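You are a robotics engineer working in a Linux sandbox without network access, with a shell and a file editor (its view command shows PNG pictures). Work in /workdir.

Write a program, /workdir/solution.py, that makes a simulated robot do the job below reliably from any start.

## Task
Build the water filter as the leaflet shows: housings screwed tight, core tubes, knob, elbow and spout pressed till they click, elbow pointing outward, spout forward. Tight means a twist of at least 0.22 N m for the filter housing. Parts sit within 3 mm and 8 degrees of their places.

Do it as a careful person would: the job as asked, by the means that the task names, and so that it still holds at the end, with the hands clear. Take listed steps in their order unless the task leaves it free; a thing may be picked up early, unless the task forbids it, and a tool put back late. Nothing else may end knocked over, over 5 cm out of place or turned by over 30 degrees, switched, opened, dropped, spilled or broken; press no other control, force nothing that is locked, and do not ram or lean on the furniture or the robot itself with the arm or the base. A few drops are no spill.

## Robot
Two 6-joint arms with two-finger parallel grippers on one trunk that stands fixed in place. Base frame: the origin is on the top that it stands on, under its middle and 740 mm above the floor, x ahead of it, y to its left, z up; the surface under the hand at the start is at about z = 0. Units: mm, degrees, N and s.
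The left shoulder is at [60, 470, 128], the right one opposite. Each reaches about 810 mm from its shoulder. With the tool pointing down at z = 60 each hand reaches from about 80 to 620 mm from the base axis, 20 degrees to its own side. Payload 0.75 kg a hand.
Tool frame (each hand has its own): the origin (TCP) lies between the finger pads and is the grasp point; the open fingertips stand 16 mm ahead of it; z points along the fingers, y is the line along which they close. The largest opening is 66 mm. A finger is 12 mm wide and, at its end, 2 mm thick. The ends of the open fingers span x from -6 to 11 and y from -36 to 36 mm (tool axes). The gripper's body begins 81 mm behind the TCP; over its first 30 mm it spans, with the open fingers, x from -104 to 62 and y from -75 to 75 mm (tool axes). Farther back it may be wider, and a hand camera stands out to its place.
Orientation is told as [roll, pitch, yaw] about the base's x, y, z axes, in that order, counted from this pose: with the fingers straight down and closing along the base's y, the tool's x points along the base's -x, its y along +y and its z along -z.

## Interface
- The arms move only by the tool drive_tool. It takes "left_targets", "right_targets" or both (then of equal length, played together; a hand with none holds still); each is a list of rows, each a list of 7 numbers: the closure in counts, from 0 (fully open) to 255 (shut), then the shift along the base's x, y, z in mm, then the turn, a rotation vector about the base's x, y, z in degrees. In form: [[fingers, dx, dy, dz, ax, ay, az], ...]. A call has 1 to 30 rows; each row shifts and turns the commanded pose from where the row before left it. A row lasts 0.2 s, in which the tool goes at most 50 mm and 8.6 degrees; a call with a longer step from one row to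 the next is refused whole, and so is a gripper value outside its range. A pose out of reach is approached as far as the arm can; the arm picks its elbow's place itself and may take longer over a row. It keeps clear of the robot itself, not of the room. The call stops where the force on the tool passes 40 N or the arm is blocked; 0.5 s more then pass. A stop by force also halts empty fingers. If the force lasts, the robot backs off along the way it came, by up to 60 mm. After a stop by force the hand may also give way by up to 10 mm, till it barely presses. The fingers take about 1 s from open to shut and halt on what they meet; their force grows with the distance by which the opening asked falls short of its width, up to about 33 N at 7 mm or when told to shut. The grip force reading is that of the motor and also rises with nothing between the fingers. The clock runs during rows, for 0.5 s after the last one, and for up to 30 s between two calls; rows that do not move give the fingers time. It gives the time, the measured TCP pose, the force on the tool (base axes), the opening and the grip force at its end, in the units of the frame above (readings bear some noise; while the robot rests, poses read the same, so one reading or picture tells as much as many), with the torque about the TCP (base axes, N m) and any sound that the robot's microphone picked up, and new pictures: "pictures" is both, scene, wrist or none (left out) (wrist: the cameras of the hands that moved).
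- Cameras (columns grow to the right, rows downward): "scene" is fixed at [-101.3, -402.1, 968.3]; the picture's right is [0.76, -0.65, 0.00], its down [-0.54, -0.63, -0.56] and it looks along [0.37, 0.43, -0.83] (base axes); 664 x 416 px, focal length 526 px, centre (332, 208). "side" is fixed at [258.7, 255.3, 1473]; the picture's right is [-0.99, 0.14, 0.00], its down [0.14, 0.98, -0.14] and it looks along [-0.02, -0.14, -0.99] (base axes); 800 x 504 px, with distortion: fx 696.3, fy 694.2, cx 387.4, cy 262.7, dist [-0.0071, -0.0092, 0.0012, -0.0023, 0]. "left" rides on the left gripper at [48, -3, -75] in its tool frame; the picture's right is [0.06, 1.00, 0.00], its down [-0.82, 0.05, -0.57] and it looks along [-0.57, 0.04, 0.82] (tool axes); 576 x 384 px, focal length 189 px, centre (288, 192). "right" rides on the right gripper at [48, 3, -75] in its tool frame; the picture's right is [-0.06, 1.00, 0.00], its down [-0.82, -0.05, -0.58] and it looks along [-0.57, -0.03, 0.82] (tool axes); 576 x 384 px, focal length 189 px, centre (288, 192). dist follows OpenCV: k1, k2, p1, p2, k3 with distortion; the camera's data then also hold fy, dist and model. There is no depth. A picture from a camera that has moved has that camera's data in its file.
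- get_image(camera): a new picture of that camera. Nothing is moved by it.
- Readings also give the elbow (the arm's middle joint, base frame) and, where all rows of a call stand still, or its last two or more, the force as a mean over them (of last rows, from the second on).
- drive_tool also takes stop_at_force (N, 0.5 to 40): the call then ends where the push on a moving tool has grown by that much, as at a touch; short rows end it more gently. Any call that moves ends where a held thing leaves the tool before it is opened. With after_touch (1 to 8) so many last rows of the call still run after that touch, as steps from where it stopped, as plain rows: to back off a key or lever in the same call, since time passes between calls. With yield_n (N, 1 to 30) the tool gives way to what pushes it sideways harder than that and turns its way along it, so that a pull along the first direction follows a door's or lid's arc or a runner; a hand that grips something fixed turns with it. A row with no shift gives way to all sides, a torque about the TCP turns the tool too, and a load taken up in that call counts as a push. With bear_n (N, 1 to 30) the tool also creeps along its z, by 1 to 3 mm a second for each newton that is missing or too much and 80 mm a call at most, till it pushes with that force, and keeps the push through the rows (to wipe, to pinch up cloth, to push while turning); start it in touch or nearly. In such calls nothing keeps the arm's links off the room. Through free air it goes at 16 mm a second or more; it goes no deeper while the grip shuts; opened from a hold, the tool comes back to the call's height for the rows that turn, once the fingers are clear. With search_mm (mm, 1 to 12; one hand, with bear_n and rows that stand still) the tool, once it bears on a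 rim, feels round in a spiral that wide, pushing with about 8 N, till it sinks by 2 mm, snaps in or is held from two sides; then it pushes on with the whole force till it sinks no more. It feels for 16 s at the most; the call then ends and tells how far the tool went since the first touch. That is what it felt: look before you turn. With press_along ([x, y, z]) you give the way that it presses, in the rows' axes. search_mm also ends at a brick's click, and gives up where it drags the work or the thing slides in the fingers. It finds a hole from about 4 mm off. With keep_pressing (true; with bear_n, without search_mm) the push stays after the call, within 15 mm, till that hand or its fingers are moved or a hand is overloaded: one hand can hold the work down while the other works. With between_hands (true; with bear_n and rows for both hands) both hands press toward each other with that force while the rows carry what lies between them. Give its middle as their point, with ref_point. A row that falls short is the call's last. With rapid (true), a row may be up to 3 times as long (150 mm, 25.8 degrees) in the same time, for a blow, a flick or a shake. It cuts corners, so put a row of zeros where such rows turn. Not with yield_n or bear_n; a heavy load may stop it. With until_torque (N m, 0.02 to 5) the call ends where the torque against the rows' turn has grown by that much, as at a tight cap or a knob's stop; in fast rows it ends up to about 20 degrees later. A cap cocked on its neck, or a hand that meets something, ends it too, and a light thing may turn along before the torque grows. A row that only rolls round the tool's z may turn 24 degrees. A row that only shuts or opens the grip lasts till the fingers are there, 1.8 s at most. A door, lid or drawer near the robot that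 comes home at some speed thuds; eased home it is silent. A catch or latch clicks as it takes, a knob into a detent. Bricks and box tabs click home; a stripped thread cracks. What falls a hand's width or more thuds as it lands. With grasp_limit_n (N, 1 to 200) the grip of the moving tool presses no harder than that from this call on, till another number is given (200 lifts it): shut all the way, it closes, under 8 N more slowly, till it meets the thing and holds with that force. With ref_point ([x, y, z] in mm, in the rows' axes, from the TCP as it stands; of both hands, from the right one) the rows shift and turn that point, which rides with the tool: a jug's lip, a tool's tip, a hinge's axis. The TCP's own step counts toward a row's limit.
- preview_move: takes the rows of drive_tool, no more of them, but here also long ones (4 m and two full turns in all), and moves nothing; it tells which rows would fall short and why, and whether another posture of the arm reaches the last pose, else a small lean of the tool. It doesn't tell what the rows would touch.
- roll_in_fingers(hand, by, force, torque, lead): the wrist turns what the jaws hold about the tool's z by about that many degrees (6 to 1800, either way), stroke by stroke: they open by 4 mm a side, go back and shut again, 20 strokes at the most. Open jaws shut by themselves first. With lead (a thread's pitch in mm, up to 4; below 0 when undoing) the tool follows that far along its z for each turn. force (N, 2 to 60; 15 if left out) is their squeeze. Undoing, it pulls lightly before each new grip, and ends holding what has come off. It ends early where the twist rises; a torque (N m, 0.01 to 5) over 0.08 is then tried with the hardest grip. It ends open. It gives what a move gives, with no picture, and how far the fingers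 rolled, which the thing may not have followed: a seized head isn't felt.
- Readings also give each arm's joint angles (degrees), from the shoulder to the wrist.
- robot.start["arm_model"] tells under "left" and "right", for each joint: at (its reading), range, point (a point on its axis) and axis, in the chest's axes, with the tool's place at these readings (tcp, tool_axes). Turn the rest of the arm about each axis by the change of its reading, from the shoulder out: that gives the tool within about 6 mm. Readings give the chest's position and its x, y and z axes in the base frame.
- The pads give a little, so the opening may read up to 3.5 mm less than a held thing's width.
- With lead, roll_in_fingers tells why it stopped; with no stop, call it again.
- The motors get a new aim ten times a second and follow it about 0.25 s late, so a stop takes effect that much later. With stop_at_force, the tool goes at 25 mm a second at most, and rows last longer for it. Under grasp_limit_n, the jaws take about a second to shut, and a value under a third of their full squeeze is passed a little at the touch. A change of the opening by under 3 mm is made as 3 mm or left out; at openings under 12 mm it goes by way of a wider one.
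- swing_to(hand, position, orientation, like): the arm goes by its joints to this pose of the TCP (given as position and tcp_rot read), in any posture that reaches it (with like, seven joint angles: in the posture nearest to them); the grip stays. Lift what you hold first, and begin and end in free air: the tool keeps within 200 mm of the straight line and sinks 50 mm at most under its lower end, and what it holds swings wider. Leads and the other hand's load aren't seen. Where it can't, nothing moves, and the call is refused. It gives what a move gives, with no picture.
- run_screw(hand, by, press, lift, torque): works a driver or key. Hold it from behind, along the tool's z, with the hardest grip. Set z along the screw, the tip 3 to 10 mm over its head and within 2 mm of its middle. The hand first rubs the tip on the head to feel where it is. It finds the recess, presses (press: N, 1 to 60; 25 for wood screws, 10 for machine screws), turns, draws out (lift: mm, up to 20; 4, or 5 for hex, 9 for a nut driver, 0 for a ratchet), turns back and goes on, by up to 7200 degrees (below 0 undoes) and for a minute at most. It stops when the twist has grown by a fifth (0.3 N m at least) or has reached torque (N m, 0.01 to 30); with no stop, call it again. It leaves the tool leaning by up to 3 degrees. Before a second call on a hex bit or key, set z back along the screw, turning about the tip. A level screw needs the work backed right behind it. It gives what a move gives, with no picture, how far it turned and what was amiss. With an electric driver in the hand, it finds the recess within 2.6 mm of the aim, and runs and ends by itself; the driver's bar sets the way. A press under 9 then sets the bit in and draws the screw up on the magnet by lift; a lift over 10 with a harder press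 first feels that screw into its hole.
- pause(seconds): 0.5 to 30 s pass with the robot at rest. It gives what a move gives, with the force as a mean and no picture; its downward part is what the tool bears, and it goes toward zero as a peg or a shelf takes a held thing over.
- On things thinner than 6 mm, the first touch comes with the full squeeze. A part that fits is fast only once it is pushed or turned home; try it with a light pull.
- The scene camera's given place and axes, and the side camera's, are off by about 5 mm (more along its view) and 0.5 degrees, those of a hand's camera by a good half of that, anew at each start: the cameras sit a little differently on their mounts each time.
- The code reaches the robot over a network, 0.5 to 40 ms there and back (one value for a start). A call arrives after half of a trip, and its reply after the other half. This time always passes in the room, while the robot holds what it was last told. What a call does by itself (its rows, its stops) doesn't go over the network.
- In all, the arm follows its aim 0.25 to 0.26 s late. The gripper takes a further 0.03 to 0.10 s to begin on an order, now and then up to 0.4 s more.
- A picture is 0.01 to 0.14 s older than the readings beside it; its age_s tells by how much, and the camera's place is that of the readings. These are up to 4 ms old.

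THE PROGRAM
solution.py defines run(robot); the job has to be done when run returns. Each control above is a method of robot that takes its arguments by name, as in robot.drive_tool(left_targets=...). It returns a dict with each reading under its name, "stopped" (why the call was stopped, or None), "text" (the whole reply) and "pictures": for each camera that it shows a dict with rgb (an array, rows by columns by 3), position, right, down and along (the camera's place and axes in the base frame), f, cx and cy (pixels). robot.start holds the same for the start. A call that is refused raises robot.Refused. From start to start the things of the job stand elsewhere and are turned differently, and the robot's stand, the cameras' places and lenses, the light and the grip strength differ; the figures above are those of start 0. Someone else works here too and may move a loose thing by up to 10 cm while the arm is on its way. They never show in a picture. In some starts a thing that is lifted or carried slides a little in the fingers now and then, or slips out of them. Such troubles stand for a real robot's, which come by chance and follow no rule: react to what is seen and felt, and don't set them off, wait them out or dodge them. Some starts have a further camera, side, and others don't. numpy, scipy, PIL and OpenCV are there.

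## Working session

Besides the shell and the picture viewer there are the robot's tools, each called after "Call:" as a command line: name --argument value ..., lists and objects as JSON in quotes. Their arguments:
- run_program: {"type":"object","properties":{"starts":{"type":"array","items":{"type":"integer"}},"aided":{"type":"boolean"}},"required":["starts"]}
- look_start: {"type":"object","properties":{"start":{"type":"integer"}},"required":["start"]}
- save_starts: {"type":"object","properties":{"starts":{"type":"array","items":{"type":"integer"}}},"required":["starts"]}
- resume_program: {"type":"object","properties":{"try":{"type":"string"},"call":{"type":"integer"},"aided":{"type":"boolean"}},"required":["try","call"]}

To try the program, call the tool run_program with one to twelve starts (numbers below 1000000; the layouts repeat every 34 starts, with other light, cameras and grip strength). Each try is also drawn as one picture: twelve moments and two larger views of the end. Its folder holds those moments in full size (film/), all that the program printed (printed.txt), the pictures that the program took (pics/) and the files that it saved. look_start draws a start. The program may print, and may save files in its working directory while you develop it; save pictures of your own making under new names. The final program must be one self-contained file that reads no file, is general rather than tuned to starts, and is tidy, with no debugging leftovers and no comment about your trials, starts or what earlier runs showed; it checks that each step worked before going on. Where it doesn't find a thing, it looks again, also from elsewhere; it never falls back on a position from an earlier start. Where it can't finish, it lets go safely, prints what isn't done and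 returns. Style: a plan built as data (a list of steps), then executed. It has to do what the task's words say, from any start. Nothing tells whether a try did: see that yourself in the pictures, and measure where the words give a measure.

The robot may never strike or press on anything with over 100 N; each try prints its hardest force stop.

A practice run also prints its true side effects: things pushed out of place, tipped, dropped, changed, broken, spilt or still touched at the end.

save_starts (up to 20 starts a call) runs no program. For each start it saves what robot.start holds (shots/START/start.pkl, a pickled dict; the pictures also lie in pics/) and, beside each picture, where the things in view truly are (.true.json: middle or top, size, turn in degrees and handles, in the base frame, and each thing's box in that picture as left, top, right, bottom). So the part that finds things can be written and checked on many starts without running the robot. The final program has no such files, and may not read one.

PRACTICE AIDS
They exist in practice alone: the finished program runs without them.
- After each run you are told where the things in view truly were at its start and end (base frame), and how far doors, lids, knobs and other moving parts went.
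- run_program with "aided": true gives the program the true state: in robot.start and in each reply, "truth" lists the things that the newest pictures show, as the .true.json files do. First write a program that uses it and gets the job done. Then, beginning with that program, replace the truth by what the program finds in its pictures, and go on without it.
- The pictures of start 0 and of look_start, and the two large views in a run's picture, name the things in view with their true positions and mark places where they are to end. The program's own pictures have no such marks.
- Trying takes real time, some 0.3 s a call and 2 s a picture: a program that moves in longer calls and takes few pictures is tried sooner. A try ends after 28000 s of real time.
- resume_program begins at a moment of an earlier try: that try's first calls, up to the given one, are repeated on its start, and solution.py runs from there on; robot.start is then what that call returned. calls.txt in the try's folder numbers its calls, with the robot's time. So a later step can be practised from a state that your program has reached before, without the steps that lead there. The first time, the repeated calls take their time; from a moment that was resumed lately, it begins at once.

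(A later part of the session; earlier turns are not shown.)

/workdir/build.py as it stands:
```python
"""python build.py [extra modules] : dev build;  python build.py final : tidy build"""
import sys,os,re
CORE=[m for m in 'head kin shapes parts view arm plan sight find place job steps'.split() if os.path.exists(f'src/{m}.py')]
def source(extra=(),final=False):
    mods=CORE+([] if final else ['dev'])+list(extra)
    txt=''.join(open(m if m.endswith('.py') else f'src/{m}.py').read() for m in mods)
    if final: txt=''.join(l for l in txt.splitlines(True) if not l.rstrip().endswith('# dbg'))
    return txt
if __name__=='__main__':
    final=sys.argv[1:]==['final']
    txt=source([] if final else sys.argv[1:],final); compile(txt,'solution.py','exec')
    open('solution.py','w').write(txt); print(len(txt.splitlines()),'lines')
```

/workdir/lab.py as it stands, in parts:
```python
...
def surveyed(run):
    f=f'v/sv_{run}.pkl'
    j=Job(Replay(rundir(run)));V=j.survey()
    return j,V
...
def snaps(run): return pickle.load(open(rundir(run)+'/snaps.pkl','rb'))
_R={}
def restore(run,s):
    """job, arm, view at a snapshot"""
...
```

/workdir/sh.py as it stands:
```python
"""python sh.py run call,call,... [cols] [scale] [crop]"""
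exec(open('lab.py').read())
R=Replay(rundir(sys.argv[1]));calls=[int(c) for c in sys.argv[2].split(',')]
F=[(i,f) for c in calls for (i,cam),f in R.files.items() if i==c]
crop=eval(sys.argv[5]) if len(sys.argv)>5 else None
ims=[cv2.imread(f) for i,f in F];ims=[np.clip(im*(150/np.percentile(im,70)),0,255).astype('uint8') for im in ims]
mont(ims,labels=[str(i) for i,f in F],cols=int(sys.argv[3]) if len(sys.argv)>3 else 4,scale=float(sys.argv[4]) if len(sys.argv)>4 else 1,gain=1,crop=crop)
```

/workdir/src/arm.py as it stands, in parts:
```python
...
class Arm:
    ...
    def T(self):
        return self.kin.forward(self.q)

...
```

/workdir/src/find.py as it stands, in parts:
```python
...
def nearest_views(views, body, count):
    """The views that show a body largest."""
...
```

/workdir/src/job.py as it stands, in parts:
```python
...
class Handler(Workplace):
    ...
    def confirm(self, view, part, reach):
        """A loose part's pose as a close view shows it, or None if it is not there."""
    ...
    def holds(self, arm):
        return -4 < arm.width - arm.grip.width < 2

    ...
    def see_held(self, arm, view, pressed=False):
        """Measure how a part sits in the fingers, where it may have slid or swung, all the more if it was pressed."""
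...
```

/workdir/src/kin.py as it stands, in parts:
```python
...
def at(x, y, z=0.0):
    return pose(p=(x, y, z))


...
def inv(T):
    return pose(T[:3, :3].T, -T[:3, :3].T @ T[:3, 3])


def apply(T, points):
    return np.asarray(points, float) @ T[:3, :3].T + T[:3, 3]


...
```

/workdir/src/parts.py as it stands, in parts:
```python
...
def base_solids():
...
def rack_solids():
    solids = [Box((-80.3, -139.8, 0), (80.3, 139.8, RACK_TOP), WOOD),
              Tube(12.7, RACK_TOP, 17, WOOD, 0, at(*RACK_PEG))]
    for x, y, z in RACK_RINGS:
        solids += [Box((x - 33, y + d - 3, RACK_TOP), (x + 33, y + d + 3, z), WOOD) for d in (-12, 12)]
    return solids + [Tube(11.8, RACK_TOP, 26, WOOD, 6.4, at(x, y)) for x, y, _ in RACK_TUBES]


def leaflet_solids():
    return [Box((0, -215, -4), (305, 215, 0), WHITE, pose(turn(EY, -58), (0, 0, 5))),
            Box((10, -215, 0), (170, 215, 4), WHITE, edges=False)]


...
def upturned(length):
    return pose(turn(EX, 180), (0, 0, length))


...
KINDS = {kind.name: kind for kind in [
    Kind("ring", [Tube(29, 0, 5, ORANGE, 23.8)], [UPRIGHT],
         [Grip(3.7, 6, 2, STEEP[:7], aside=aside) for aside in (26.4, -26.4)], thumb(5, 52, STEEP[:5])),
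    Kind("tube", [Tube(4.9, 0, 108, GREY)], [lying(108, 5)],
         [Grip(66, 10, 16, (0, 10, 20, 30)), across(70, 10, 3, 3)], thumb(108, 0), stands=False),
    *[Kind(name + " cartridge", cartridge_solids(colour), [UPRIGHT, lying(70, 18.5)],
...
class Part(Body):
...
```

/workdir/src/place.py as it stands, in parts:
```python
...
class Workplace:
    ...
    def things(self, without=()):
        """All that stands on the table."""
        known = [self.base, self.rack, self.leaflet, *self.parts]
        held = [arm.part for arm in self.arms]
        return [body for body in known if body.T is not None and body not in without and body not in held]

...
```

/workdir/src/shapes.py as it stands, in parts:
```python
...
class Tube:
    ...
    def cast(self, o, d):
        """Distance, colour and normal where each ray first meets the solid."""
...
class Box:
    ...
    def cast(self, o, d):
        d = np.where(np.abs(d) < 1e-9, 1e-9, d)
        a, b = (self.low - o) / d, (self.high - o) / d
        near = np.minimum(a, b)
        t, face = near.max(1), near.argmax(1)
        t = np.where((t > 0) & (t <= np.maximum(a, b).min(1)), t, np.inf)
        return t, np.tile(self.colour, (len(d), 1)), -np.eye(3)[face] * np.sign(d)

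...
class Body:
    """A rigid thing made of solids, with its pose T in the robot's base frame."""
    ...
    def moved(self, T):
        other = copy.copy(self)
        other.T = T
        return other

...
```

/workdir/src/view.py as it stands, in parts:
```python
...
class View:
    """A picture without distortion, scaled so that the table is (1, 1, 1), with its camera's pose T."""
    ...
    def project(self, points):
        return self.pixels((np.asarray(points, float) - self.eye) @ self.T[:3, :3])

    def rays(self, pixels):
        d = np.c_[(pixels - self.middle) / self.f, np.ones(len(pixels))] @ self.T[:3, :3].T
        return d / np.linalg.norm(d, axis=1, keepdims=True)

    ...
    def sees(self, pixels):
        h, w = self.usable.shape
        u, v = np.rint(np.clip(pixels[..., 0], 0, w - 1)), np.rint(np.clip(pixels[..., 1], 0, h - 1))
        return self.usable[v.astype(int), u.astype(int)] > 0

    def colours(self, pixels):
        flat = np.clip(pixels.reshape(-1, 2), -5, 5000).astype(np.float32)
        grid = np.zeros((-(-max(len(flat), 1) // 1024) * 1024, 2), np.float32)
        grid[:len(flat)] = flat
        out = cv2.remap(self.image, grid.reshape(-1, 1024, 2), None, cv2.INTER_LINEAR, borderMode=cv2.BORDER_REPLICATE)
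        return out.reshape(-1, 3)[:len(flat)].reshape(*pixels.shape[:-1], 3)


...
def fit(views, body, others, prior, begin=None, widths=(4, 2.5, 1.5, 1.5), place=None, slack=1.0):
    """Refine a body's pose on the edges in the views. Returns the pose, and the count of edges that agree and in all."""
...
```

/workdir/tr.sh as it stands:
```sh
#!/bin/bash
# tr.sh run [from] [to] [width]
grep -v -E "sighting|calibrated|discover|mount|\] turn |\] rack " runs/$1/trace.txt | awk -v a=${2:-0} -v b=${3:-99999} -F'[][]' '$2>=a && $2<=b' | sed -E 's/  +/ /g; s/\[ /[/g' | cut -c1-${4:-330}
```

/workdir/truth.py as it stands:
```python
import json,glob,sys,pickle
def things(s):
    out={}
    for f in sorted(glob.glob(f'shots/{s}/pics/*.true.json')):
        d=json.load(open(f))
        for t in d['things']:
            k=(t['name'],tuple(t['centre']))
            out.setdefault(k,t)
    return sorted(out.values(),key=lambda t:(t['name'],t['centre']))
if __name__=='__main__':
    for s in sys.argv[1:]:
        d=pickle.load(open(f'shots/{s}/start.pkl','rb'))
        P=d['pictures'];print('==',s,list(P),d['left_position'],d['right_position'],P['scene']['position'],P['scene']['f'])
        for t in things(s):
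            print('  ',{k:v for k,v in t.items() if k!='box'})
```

```bash
cd /workdir && cat > t80.py <<'E'
exec(open('lab.py').read())
def ends(views,part,others):
    """>0: as believed"""
    other=part.moved(part.T@upturned(114.5));tints=[];glass=[]
    for view in views:
        middle=part.middle
        steps=np.linspace(-1,1,61)*view.f*part.reach/np.linalg.norm(middle-view.eye)*1.2
        pixels=view.project(middle)+np.array(list(itertools.product(steps,steps)))
        pixels=pixels[view.sees(pixels)]
        if not len(pixels): continue
        (_,a,wa),(_,b,wb)=[cast([body,*others],view.eye,view.rays(pixels)) for body in (part,other)]
        on=(wa==0)&(wb==0);c=view.colours(pixels[on])
        tints+=list((c[:,2]-c[:,0])/np.maximum(c.mean(1),.3));glass+=list(np.c_[a[on,2]>a[on,0],b[on,2]>b[on,0]])
    tints,glass=np.array(tints),np.array(glass)
    if len(tints)<50: return None
    med=lambda m: (np.median(tints[m]) if m.sum()>4 else np.nan)
    G,W,A,B=glass.all(1),~glass.any(1),glass[:,0]&~glass[:,1],glass[:,1]&~glass[:,0]
    return [med(G),med(W),med(A),med(B),A.sum(),B.sum()]
if __name__=='__main__':
  out=[]
  for d in sorted(glob.glob('runs/02[56]*')+glob.glob('runs/021*')):
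    run=d[5:]
    for s in snaps(run):
        if s['tag']=='confirm' and s['parts'][s['part']][0]=='housing':
            j,arm,v=restore(run,s);part=j.parts[s['part']];T=j.confirm(v,part,s['reach'])
            if T is None: T=part.T
            r=ends([v],part.moved(T),j.things([part]));tag='c%d'%s['reach']
        elif s['tag']=='held' and s['parts'][s['held'][0]][0]=='housing':
            j,arm,v=restore(run,s);j.see_held(arm,v) if j.holds(arm) else 0;T=arm.T@arm.carried
            r=ends([v],arm.part.moved(T),j.things());tag='h'
        else: continue
        if r: out.append((run,s['n'],tag,T[2,2],*r))
    _R.clear()
  pickle.dump(out,open('v/ends.pkl','wb'))
E
python t80.py | tail -3; python - <<'E'
import pickle,numpy as np
o=pickle.load(open('/workdir/v/ends.pkl','rb'));print(len(o))
np.set_printoptions(precision=2,suppress=True)
for tag in ('c14','c3','c8','h'):
  for up in (0,1):
    s=[x for x in o if x[2]==tag and (x[3]>.7)==up and x[0]!='026_start31']
    if not s: continue
    a=np.array([x[4:] for x in s],float)
    print(tag,up,len(s));
    for p in (2,10,50,90,98): print('  ',p,np.nanpercentile(a,p,axis=0))
for x in o:
    if x[0]=='026_start31' and 320<x[1]<420: print(x[1:3],np.array(x[3:],float))
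E
```

```text
1108
c14 0 121
   2 [ 0.06 -0.08  0.04 -0.09 26.2   0.  ]
   10 [ 0.12 -0.05  0.11 -0.05 43.   25.  ]
   50 [ 0.15 -0.03  0.22 -0.03 61.   83.  ]
   90 [  0.23  -0.01   0.25  -0.01  76.   117.  ]
   98 [  0.24   0.01   0.26  -0.    81.6  127.6 ]
c14 1 128
   2 [ -0.01  -0.05  -0.01  -0.05   5.54 190.4 ]
   10 [  0.01  -0.05   0.    -0.05   7.   211.7 ]
   50 [  0.03  -0.04   0.03  -0.04  16.   267.  ]
   90 [  0.07  -0.02   0.09  -0.03  37.   299.3 ]
   98 [  0.16  -0.02   0.2   -0.02  39.   306.92]
c3 0 117
   2 [-0.06 -0.08 -0.01 -0.1  10.32  0.  ]
   10 [-0.01 -0.05  0.04 -0.06 15.6   1.  ]
   50 [  0.06  -0.03   0.09  -0.03  30.   244.  ]
   90 [  0.22  -0.     0.22   0.    73.   280.6 ]
   98 [  0.24   0.01   0.24   0.02  97.   297.4 ]
c3 1 111
   2 [ -0.01  -0.05   0.    -0.05  10.   123.4 ]
   10 [  0.01  -0.05   0.02  -0.05  12.   145.  ]
   50 [  0.04  -0.04   0.05  -0.04  17.   266.  ]
   90 [  0.09  -0.02   0.2   -0.02  50.   297.  ]
   98 [  0.12  -0.02   0.23  -0.02  53.   305.8 ]
c8 0 16
   2 [ 0.18 -0.05  0.05 -0.05  6.6   0.  ]
   10 [ 0.2  -0.05  0.05 -0.04 23.5   0.  ]
   50 [ 0.22 -0.04  0.1  -0.03 32.   22.  ]
   90 [  0.24  -0.01   0.22  -0.02  77.   107.  ]
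   98 [  0.25  -0.     0.25  -0.01  84.7  113.9 ]
c8 1 103
   2 [ 0.04 -0.06 -0.04 -0.06  7.16  0.  ]
   10 [ 0.05 -0.05  0.04 -0.05 21.   26.6 ]
   50 [  0.08  -0.04   0.1   -0.04  27.   176.  ]
   90 [  0.2   -0.03   0.21  -0.03  69.   193.  ]
   98 [  0.25  -0.02   0.25  -0.02  75.92 292.84]
h 0 133
   2 [-0.09 -0.07 -0.1  -0.08 10.64  0.  ]
   10 [-0.03 -0.06  0.02 -0.06 17.    0.  ]
   50 [  0.08  -0.03   0.09  -0.03  31.   229.  ]
   90 [  0.23  -0.     0.23   0.    71.8  255.  ]
   98 [  0.25   0.04   0.26   0.11 102.36 285.36]
h 1 320
   2 [-0.02 -0.05 -0.03 -0.05  9.38  0.  ]
   10 [  0.    -0.05   0.01  -0.05  13.   139.5 ]
   50 [  0.05  -0.04   0.07  -0.04  28.   245.  ]
   90 [  0.12  -0.02   0.18  -0.02  51.1  293.  ]
   98 [  0.2   -0.     0.23   0.02  67.62 302.62]
(326, 'c14') [ 0.    0.11 -0.05  0.2  -0.05 75.   87.  ]
(327, 'c3') [  0.     0.03  -0.05   0.01   0.11  30.   256.  ]
(330, 'h') [  0.02   0.04  -0.05  -0.04   0.12  32.   252.  ]
(331, 'h') [  1.     0.05  -0.05  -0.03   0.12  32.   246.  ]
(338, 'c8') [  1.     0.06  -0.04  -0.04   0.12  27.   172.  ]
(340, 'c14') [  1.     0.03  -0.05  -0.04   0.1   22.   273.  ]
(341, 'c3') [  1.     0.04  -0.05  -0.04   0.12  31.   230.  ]
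(344, 'h') [  1.     0.05  -0.05  -0.04   0.12  34.   224.  ]
(345, 'h') [  1.     0.02  -0.05  -0.05   0.11  32.   226.  ]
(353, 'h') [  0.99   0.04  -0.05  -0.07   0.12  51.   119.  ]
(360, 'h') [  0.99   0.08   0.04   0.21  -0.06  55.   116.  ]
(367, 'c8') [  1.     0.06  -0.05  -0.06   0.12  44.   197.  ]
(368, 'c14') [  1.     0.01  -0.05  -0.02   0.06   7.   303.  ]
(369, 'c3') [  1.     0.03  -0.05  -0.03   0.09  10.   308.  ]
(372, 'h') [  1.     0.03  -0.05  -0.04   0.08  14.   302.  ]
(373, 'h') [  1.    -0.02  -0.05  -0.03   0.07   9.   307.  ]
(381, 'h') [  1.    -0.    -0.06   0.01   0.06  13.   299.  ]
(387, 'h') [  1.     0.04   0.07   0.05  -0.03  10.   309.  ]
(393, 'c8') [  1.      nan  -0.05    nan   0.03   0.   366.  ]
(394, 'c14') [  1.     0.01  -0.05  -0.02   0.06   6.   303.  ]
(395, 'c3') [  1.     0.02  -0.05  -0.04   0.1   12.   296.  ]
(397, 'h') [  1.     0.02  -0.05  -0.04   0.07  13.   296.  ]
(398, 'h') [  0.98    nan  -0.05    nan   0.07   0.   346.  ]
(404, 'h') [  1.      nan  -0.06    nan   0.02   0.   347.  ]
(411, 'h') [  1.      nan  -0.03    nan   0.02   0.   350.  ]
(419, 'c8') [  1.      nan   0.      nan  -0.04   0.   329.  ]
```

```bash
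cd /workdir && python - <<'E'
import pickle,numpy as np
o=pickle.load(open('/workdir/v/ends.pkl','rb'));print(len(o))
np.set_printoptions(precision=2,suppress=True)
for x in o:
    if x[0]!='026_start31' and x[9]>60 and x[7]-x[5]>0.04: print(x[:3],np.array(x[3:],float))
print()
for x in o:
    if x[0]=='026_start57' and 460<x[1]<600: print(x[1:3],np.array(x[3:],float))
E
python sh.py 026_start57 469,470,476,487,490,493,494,502 4 0.8
```

```text
1108
('021_start9', 348, 'h') [ -0.01   0.23   0.04   0.06   0.22  16.   147.  ]
('021_start9', 349, 'h') [ -0.     0.23   0.07   0.07   0.23  16.   142.  ]
('026_start57', 489, 'c14') [  1.     0.07  -0.03  -0.02   0.12  13.   255.  ]
('026_start57', 490, 'c14') [  1.     0.06  -0.03  -0.01   0.09   7.   302.  ]
('026_start57', 491, 'c3') [  1.     0.07  -0.02   0.06   0.14  15.   281.  ]
('026_start57', 493, 'h') [  1.     0.08  -0.02   0.12   0.12  13.   286.  ]
('026_start57', 494, 'h') [  1.     0.01  -0.03   0.02   0.07  13.   284.  ]

(469, 'c14') [-0.    0.25  0.03  0.18 -0.01 42.   51.  ]
(470, 'c3') [-0.    0.25  0.01  0.12  0.07 47.   21.  ]
(476, 'h') [ 0.    0.26  0.05  0.12  0.11 44.   55.  ]
(478, 'h') [ 1.    0.22  0.04  0.1   0.1  45.   54.  ]
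(487, 'c8') [ 1.    0.24 -0.03 -0.04   nan 54.    0.  ]
(489, 'c14') [  1.     0.07  -0.03  -0.02   0.12  13.   255.  ]
(490, 'c14') [  1.     0.06  -0.03  -0.01   0.09   7.   302.  ]
(491, 'c3') [  1.     0.07  -0.02   0.06   0.14  15.   281.  ]
(493, 'h') [  1.     0.08  -0.02   0.12   0.12  13.   286.  ]
(494, 'h') [  1.     0.01  -0.03   0.02   0.07  13.   284.  ]
(502, 'h') [  1.     0.01   0.16   0.04   0.09  13.   284.  ]
(511, 'h') [  0.99    nan   0.14    nan   0.09   0.   345.  ]
(519, 'c8') [  1.      nan   0.04    nan   0.04   0.   337.  ]
(525, 'c14') [-0.01  0.11 -0.    0.25 -0.   61.   94.  ]
(526, 'c3') [ -0.01  -0.05  -0.    -0.01  -0.01  27.   244.  ]
(529, 'h') [ -0.01  -0.01  -0.    -0.1    0.    33.   229.  ]
(531, 'h') [  1.     0.09  -0.03   0.13  -0.03  30.   225.  ]
(538, 'c8') [  1.     0.13  -0.03   0.21  -0.03  28.   167.  ]
(540, 'c14') [  1.     0.13  -0.03   0.06  -0.03  12.   291.  ]
(541, 'c3') [  1.     0.11  -0.02   0.08  -0.02  15.   278.  ]
(544, 'h') [  1.     0.13  -0.02   0.09  -0.02  16.   277.  ]
(545, 'h') [  1.     0.03  -0.02   0.04  -0.02  15.   276.  ]
```

View /workdir/v/a.png

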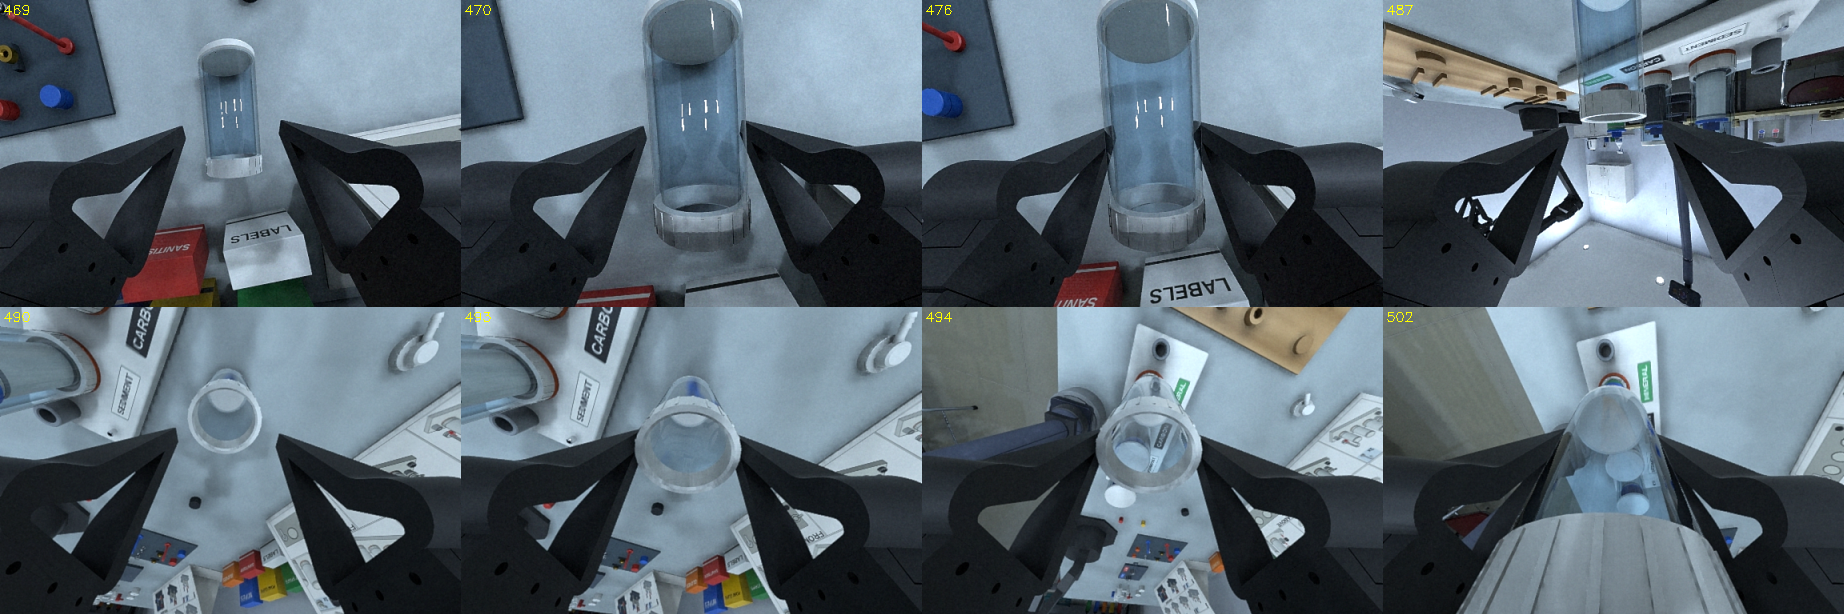

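```bash
cd /workdir && cat > t81.py <<'E'
"""cache survey views + housings"""
exec(open('lab.py').read())
os.makedirs('sv',exist_ok=True)
runs=[d[5:] for d in sorted(glob.glob('runs/02[56]*')+glob.glob('runs/021*'))]
for run in runs[int(sys.argv[1])::2]:
    if os.path.exists(f'sv/{run}.pkl'): continue
    try: j,V=surveyed(run)
    except Done: print('div',run); continue
    s=snaps(run)[0]
    out=[]
    for v in V: out.append(dict(f=v.f,middle=v.middle,T=v.T,white=v.white,image=v.image.astype('f2'),usable=v.usable))
    pickle.dump((out,s),open(f'sv/{run}.pkl','wb'));print(run,len(V),flush=True)
E
df -h . | tail -1; (python t81.py 0 > v/l0.txt 2>&1 &) ; python t81.py 1 | tail -3; sleep 20; tail -2 v/l0.txt; du -sh sv
```

```text
/dev/vda        252G  8.4G   73G  11% /
026_start42 25
026_start52 25
026_start67 25
026_start47 25
026_start57 25
1.4G	sv
```

```bash
cd /workdir && cat > t82.py <<'E'
exec(open('lab.py').read())
def load(run):
    out,s=pickle.load(open(f'sv/{run}.pkl','rb'));V=[]
    for d in out:
        v=View.__new__(View);v.__dict__.update(d);v.image=v.image.astype('f4');V.append(v)
    parts=[Part(KINDS[n],T.copy()) for n,T,_ in s['parts']]
    furn=[Body('base',base_solids(),s['base']),Body('rack',rack_solids(),s['rack']),Body('leaflet',leaflet_solids(),s['leaflet'])]
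    return V,parts,furn
def face(views,part,others):
    """tint of the pixels that show glass through the open end / at the same pixels of the other end"""
    other=part.moved(part.T@upturned(114.5));res=[[],[],[]]
    for view in views:
        for k,(z,body) in enumerate(((0,part),(114.5,other))):
            g=np.array([(x,y,z) for x in range(-18,19,3) for y in range(-18,19,3) if x*x+y*y<=18*18])
            pts=apply(part.T,g);px=view.project(pts);ok=view.sees(px)&((pts-view.eye)@view.T[:3,2]>20)
            if apply(inv(body.T),view.eye)[2]>0 or not ok.any(): continue
            _,a,w=cast([body,*others],view.eye,view.rays(px[ok]));on=(w==0)&(a[:,2]>a[:,0]);c=view.colours(px[ok][on])
            res[k]+=list((c[:,2]-c[:,0])/np.maximum(c.mean(1),.3))
    return [np.median(r) if r else np.nan for r in res[:2]]+[len(r) for r in res[:2]]
if __name__=='__main__':
  for f in sorted(glob.glob('sv/*.pkl'))[int(sys.argv[1])::2]:
    run=f[3:-4];V,parts,furn=load(run)
    for p in parts:
        if p.name!='housing': continue
        others=furn+[o for o in parts if o is not p];r=[]
        for n in (4,8):
            near=nearest_views(V,p,n);sc=[]
            for T in (p.T,p.T@upturned(114.5)):
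                best=[]
                for d in (-7,0,7):
                    U,a,c=fit(near,p.moved(T@at(0,0,d)),others,(4,4,.7,.3,.3,6),widths=(4,2.5,2),slack=1.3);best.append((a/(c+12),a))
                sc.append(max(best))
            r+=[sc[0][0],sc[0][0]-sc[1][0]]
        print(run,p.middle.round(),round(p.T[2,2],1),np.array(r),np.array(face(nearest_views(V,p,10),p,others)),flush=True)
E
(python t82.py 0 > v/l0.txt 2>&1 &) ; python t82.py 1 > v/l1.txt; sleep 10; cat v/l0.txt v/l1.txt | sort | sed -E 's/  +/ /g; s/\[ /[/g' | cut -c1-110
```

```text
021_start10 [110. -180. 30.] -0.0 [0.55 0.13 0.61 0.12] [0.09 -0.03 139. 37. ]
021_start10 [362. -228. 29.] -0.0 [0.61 0.15 0.62 0.15] [nan -0.01 0. 86. ]
021_start10 [475. -161. 28.] -0.0 [0.62 0.13 0.63 0.15] [0.1 -0.05 26. 262. ]
021_start12 [122. -153. 28.] 0.0 [0.77 0.17 0.76 0.18] [nan nan 0. 0.]
021_start12 [162. -267. 29.] -0.0 [0.69 0.19 0.7 0.2 ] [0.14 -0.02 58. 30. ]
021_start12 [459. -303. 28.] -0.0 [0.75 0.19 0.74 0.14] [0.12 nan 441. 0. ]
021_start14 [325. -262. 28.] -0.0 [0.46 0.12 0.5 0.12] [0.11 nan 87. 0. ]
021_start14 [461. -289. 59.] 1.0 [0.46 0.16 0.45 0.12] [nan -0.05 0. 400. ]
021_start2 [178. -347. 28.] -0.0 [0.68 0.22 0.65 0.21] [nan -0.03 0. 29. ]
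021_start2 [350. -263. 29.] -0.0 [0.66 0.2 0.64 0.19] [0.01 -0.05 18. 243. ]
021_start2 [448. -147. 28.] -0.0 [0.71 0.2 0.71 0.2 ] [0.05 -0.05 63. 156. ]
021_start23 [348. -342. 30.] -0.0 [0.73 0.21 0.66 0.19] [nan -0.05 0. 534. ]
021_start23 [492. -285. 30.] -0.0 [0.64 0.19 0.64 0.19] [nan -0.04 0. 460. ]
021_start23 [305. -69. 30.] -0.0 [0.68 0.2 0.69 0.23] [nan -0.03 0. 119. ]
021_start27 [242. -375. 27.] -0.0 [0.65 0.11 0.61 0.14] [0.05 -0.05 37. 269. ]
021_start27 [296. -248. 29.] -0.0 [0.73 0.16 0.64 0.1 ] [0.02 -0.07 6. 19. ]
021_start27 [432. -319. 57.] 1.0 [0.61 0.25 0.56 0.21] [nan -0.04 0. 398. ]
021_start3 [176. -280. 28.] -0.0 [0.69 0.15 0.7 0.15] [0.09 nan 43. 0. ]
021_start3 [300. -277. 29.] -0.0 [0.73 0.17 0.74 0.13] [0.1 -0.01 515. 16. ]
021_start3 [536. -336. 29.] -0.0 [0.76 0.23 0.78 0.26] [nan -0.06 0. 238. ]
021_start30 [301. -211. 28.] -0.0 [0.69 0.17 0.69 0.18] [0.06 -0.01 144. 35. ]
021_start30 [364. -308. 59.] 1.0 [0.61 0.24 0.53 0.2 ] [nan -0.04 0. 485. ]
021_start30 [489. -263. 28.] -0.0 [0.67 0.24 0.63 0.21] [nan -0.02 0. 316. ]
021_start33 [129. -320. 29.] -0.0 [0.65 0.12 0.65 0.14] [0.07 -0.04 3. 40. ]
021_start33 [338. -320. 28.] 0.0 [0.71 0.17 0.63 0.12] [0.02 nan 65. 0. ]
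021_start33 [500. -365. 29.] -0.0 [0.69 0.08 0.68 0.07] [0.07 nan 225. 0. ]
021_start4 [118. -284. 30.] -0.0 [0.67 0.13 0.63 0.11] [0.12 nan 69. 0. ]
021_start4 [339. -314. 29.] -0.0 [0.71 0.17 0.68 0.13] [0.11 nan 413. 0. ]
021_start4 [504. -294. 29.] 0.0 [0.77 0.27 0.69 0.22] [nan -0.06 0. 410. ]
021_start6 [178. -258. 29.] -0.0 [0.71 0.17 0.63 0.12] [0.06 -0.02 6. 43. ]
021_start6 [334. -351. 30.] -0.0 [0.59 0.13 0.61 0.18] [nan -0.01 0. 128. ]
021_start6 [494. -255. 29.] -0.0 [0.63 0.1 0.61 0.06] [0.12 nan 176. 0. ]
021_start9 [105. -315. 28.] -0.0 [0.75 0.16 0.74 0.16] [0.12 -0.01 62. 48. ]
021_start9 [249. -295. 29.] -0.0 [0.69 0.15 0.7 0.13] [0.12 nan 324. 0. ]
021_start9 [436. -212. 28.] -0.0 [0.79 0.18 0.78 0.21] [0.1 nan 94. 0. ]
025_start15 [283. -294. 29.] 0.0 [0.61 0.13 0.63 0.14] [-0.03 -0.05 2. 281. ]
025_start15 [398. -324. 59.] 1.0 [0.48 0.15 0.48 0.16] [nan -0.05 0. 543. ]
025_start15 [515. -400. 29.] -0.0 [0.6 0.08 0.61 0.04] [0.06 nan 688. 0. ]
025_start16 [417. -328. 29.] -0.0 [0.69 0.15 0.69 0.2 ] [0.03 -0.04 6. 58. ]
025_start16 [531. -321. 28.] -0.0 [0.7 0.18 0.66 0.15] [0.08 -0.02 66. 8. ]
025_start16 [94. -39. 28.] -0.0 [0.66 0.15 0.66 0.12] [0.13 -0.02 199. 9. ]
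025_start17 [205. -190. 28.] -0.0 [0.76 0.18 0.75 0.2 ] [nan -0.07 0. 25. ]
025_start17 [402. -315. 27.] -0.0 [0.75 0.2 0.73 0.21] [nan -0.03 0. 95. ]
025_start17 [449. -205. 27.] -0.0 [0.66 0.08 0.65 0.11] [0.06 nan 38. 0. ]
025_start19 [71. -210. 30.] -0.0 [0.77 0.14 0.7 0.12] [0.1 -0.04 241. 5. ]
025_start19 [251. -358. 59.] 1.0 [0.56 0.21 0.54 0.16] [nan -0.04 0. 371. ]
025_start19 [497. -268. 30.] -0.0 [0.69 0.16 0.67 0.1 ] [0.1 nan 496. 0. ]
025_start20 [134. -187. 28.] -0.0 [0.71 0.22 0.69 0.19] [nan -0.04 0. 209. ]
025_start20 [418. -230. 29.] -0.0 [0.74 0.16 0.78 0.19] [nan nan 0. 0.]
025_start20 [516. -351. 30.] -0.0 [0.77 0.16 0.77 0.15] [0.06 nan 36. 0. ]
025_start21 [84. -291. 29.] -0.0 [0.66 0.18 0.66 0.22] [nan -0.04 0. 244. ]
025_start21 [303. -290. 28.] -0.0 [0.73 0.17 0.73 0.22] [0. -0.04 6. 362. ]
025_start21 [402. -147. 29.] -0.0 [0.68 0.17 0.7 0.2 ] [0.09 -0.06 43. 39. ]
025_start22 [179. -269. 27.] -0.0 [0.74 0.21 0.75 0.21] [nan -0.05 0. 27. ]
025_start22 [320. -217. 27.] -0.0 [0.67 0.2 0.69 0.2 ] [nan -0.02 0. 6. ]
025_start22 [192. -77. 29.] -0.0 [0.62 0.21 0.63 0.19] [0.03 -0.04 4. 4. ]
025_start24 [101. -212. 28.] -0.0 [0.78 0.21 0.76 0.19] [nan -0.01 0. 78. ]
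025_start24 [290. -153. 29.] -0.0 [0.67 0.18 0.65 0.19] [nan -0.04 0. 52. ]
025_start24 [377. -251. 30.] -0.0 [0.57 0.08 0.58 0.13] [nan -0.03 0. 136. ]
025_start25 [219. -322. 27.] -0.0 [0.65 0.17 0.65 0.18] [-0.01 -0.04 5. 74. ]
025_start25 [458. -124. 28.] -0.0 [0.68 0.14 0.69 0.14] [0.09 -0.05 233. 40. ]
025_start25 [514. -270. 30.] -0.0 [0.71 0.24 0.67 0.19] [nan -0.08 0. 240. ]
025_start26 [153. -318. 29.] -0.0 [0.51 0.08 0.51 0.08] [nan -0.05 0. 99. ]
025_start26 [360. -279. 28.] -0.0 [0.55 0.14 0.6 0.14] [0.08 -0.01 84. 17. ]
025_start28 [46. -258. 29.] -0.0 [0.69 0.19 0.68 0.2 ] [nan -0.05 0. 102. ]
025_start28 [347. -323. 29.] -0.0 [0.71 0.22 0.71 0.23] [nan -0.04 0. 265. ]
025_start28 [490. -284. 28.] -0.0 [0.74 0.22 0.72 0.18] [0.11 nan 94. 0. ]
025_start29 [256. -229. 29.] -0.0 [0.71 0.12 0.67 0.13] [0.11 -0.01 408. 49. ]
025_start29 [478. -282. 29.] -0.0 [0.7 0.23 0.72 0.25] [nan -0.03 0. 320. ]
025_start29 [102. -5. 29.] -0.0 [0.66 0.11 0.64 0.13] [0.11 -0. 244. 41. ]
026_start31 [346. -251. 28.] 0.0 [0.48 -0.2 0.5 -0.16] [-0.05 -0.04 276. 12. ]
026_start31 [480. -149. 29.] 0.0 [0.67 0.09 0.71 0.15] [0.07 nan 83. 0. ]
026_start31 [115. 82. 28.] -0.0 [0.6 0.08 0.66 0.12] [0.1 -0.04 152. 14. ]
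026_start32 [354. -217. 28.] -0.0 [0.67 0.13 0.7 0.14] [0.13 nan 46. 0. ]
026_start32 [370. -306. 59.] 1.0 [0.62 0.23 0.61 0.24] [nan -0.03 0. 477. ]
026_start32 [479. -338. 30.] -0.0 [0.67 0.22 0.67 0.21] [nan -0.02 0. 305. ]
026_start35 [140. -205. 28.] -0.0 [0.63 0.11 0.63 0.11] [0.07 -0.02 58. 26. ]
026_start35 [356. -225. 28.] -0.0 [0.7 0.19 0.66 0.18] [0.08 -0.06 47. 296. ]
026_start35 [477. -308. 28.] -0.0 [0.68 0.24 0.64 0.22] [nan -0.04 0. 319. ]
026_start37 [176. -280. 29.] -0.0 [0.74 0.18 0.74 0.18] [0.12 nan 42. 0. ]
026_start37 [300. -277. 29.] -0.0 [0.73 0.16 0.7 0.12] [0.1 -0.03 455. 101. ]
026_start37 [536. -336. 29.] -0.0 [0.75 0.18 0.73 0.2 ] [0.11 -0.05 72. 189. ]
026_start39 [56. -251. 29.] -0.0 [0.72 0.09 0.68 0.1 ] [0.11 nan 449. 0. ]
026_start39 [474. -272. 29.] -0.0 [0.78 0.24 0.76 0.23] [nan -0.04 0. 456. ]
026_start39 [175. -19. 29.] -0.0 [0.67 0.07 0.72 0.15] [nan nan 0. 0.]
026_start40 [177. -258. 28.] 0.0 [0.62 0.09 0.66 0.13] [0.04 nan 1. 0. ]
026_start40 [334. -351. 29.] -0.0 [0.67 0.22 0.67 0.24] [nan -0.03 0. 90. ]
026_start40 [493. -255. 29.] 0.0 [0.73 0.16 0.69 0.13] [0.1 nan 130. 0. ]
026_start41 [450. -133. 29.] -0.0 [0.8 0.28 0.76 0.26] [nan -0.05 0. 334. ]
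026_start41 [140. -62. 28.] -0.0 [0.69 0.18 0.73 0.21] [0.1 -0.04 368. 65. ]
026_start41 [439. 186. 29.] 0.0 [0.74 0.15 0.72 0.11] [0.1 nan 349. 0. ]
026_start42 [237. -259. 28.] -0.0 [0.72 0.17 0.7 0.17] [nan nan 0. 0.]
026_start42 [517. -186. 28.] -0.0 [0.74 0.22 0.73 0.2 ] [0.08 nan 40. 0. ]
026_start42 [117. -70. 29.] -0.0 [0.77 0.22 0.77 0.17] [0.12 -0.02 225. 111. ]
026_start47 [252. -342. 28.] -0.0 [0.7 0.18 0.68 0.18] [nan nan 0. 0.]
026_start47 [389. -223. 59.] 1.0 [0.65 0.28 0.61 0.24] [nan -0.04 0. 535. ]
026_start47 [510. -248. 29.] -0.0 [0.74 0.16 0.69 0.11] [0.1 nan 105. 0. ]
026_start52 [133. -241. 28.] -0.0 [0.71 0.17 0.68 0.19] [0.07 -0.04 51. 60. ]
026_start52 [333. -187. 28.] -0.0 [0.72 0.22 0.67 0.21] [nan -0.04 0. 29. ]
026_start52 [449. -319. 28.] 0.0 [0.67 0.14 0.65 0.11] [0.09 nan 295. 0. ]
026_start57 [345. -344. 30.] -0.0 [0.66 0.18 0.6 0.16] [0.12 -0.02 30. 463. ]
026_start57 [486. -286. 29.] -0.0 [0.49 -0.1 0.46 -0.12] [-0.01 nan 492. 0. ]
026_start57 [304. -68. 27.] -0.0 [0.69 0.19 0.7 0.22] [nan -0.01 0. 74. ]
026_start67 [128. -320. 28.] -0.0 [0.69 0.15 0.72 0.17] [0.12 nan 3. 0. ]
026_start67 [338. -320. 27.] 0.0 [0.61 0.08 0.67 0.16] [0.12 nan 88. 0. ]
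026_start67 [500. -365. 29.] -0.0 [0.74 0.16 0.71 0.13] [0.1 nan 298. 0. ]
```

```bash
cd /workdir && python sh.py 026_start31 411,419,448,449,455,463,464,470 4 0.8; ./tr.sh 026_start31 443 470 200 | grep -v "\] base"
```

```text
[443] confirm housing 0.57 [-1.92 -0.82 0.72 -0.09 -0.01 -1.23] [0.57 0.51] 
[444] confirm housing 0.64 [1.77 -1.02 -0.21 -0.25 -0.03 1.39] [0.64 0.61] 
[444] settle 0 [-1.29 -0.6 -0.57 -0.14 -0.28 1.27]
[445] settle 1 [-1.37 -0.9 -0.46 -0.26 -0.22 1.13]
[446] settle 2 [-0.4 -0.3 -0.38 -0.03 -0.45 1.07]
[447] gripped 54.30 33.20 [0.07 0.1 -0.1 0.19 -0.59 1.16]
[448] held housing 54.30 0.52 [-0.12 -0.24 0.23 -0.34 -0.14 -0.59] 0.52 [-0.13 -0.23 0.24 -0.44 -0.14 -0.76]
[449] held housing 54.60 0.22 [0.48 -0.12 0.23 0. 0.32 0. ] 0.14 [-1.33 -0.37 8.32 -0.08 14.93 -0.1 ]
[451] sink [4.3 -2.97 24.46 -1.06 -1.97 0.43] [-1.8, 6.4, 18.1]
[452] sink [3.12 -2.29 24.56 -0.95 -1.76 0.67] [-1.7, 7.1, 20.6]
[452] stood [3.12 -2.29 19.56 -0.95 -1.76 0.67]
[454] opened [-0.2 -0.1 0. ]
[455] confirm housing 0.12 [-6.49 6.18 0.04 -0.01 -0.01 0. ] [0.12 0.08] 
[457] leaning 0.79 [-0.75 -0.67 0.01 189.19 125.43 28.54]
[457] leaning 0.61 [-0.15 -0.99 -0.05 222.55 234.69 30.71]
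[457] choose carbon housing left 7.83 72 -60 12 [188.39 125.77 27.52] [0. 0. 1. 180. 225. 0.]
[458] confirm housing 0.56 [0.52 -0.48 0.95 0.39 -0.43 -1.24] [0.56 0.52] 
[459] confirm housing 0.47 [1.34 -0.39 0.33 -0.21 0.22 3.44] [0.47 0.43 0.23] 
[459] settle 0 [1.97 -0.17 -0.7 -0.65 0.4 3.4 ]
[460] settle 1 [1.57 0.33 1.09 0.42 -0.51 1.09]
[461] settle 2 [-0.94 -0.2 -0.06 0.42 0.34 0.74]
[462] gripped 54.30 32.80 [-1.34 -1.21 -1.03 0.01 0.49 0.55]
[463] held housing 54.30 0.42 [-0.53 0.33 -0.22 0.45 -1.39 0.76] 0.37 [0.03 -0.53 1.58 0.26 -3.09 0.48]
[464] held housing 54.10 0.05 [0.75 -0.02 -0.02 0.01 0.22 0.01] 0.09 [6.23 -0.53 -2.97 0.09 -5.46 0.18]
[466] sink [0.17 -0.46 8.53 -0.25 0.05 0.28] [-2.9, 4.2, 10.8]
[467] sink [0.17 -0.56 8.43 -0.25 0.05 0.28] [-5.1, 8.2, 14.0]
[467] stood [0.17 -0.56 3.43 -0.25 0.05 0.28]
[469] opened [-0.1 -0.1 0. ]
[470] confirm housing 0.12 [-8.02 8.26 0.17 0. 0.03 -0. ] [0.12 0.07] 
```

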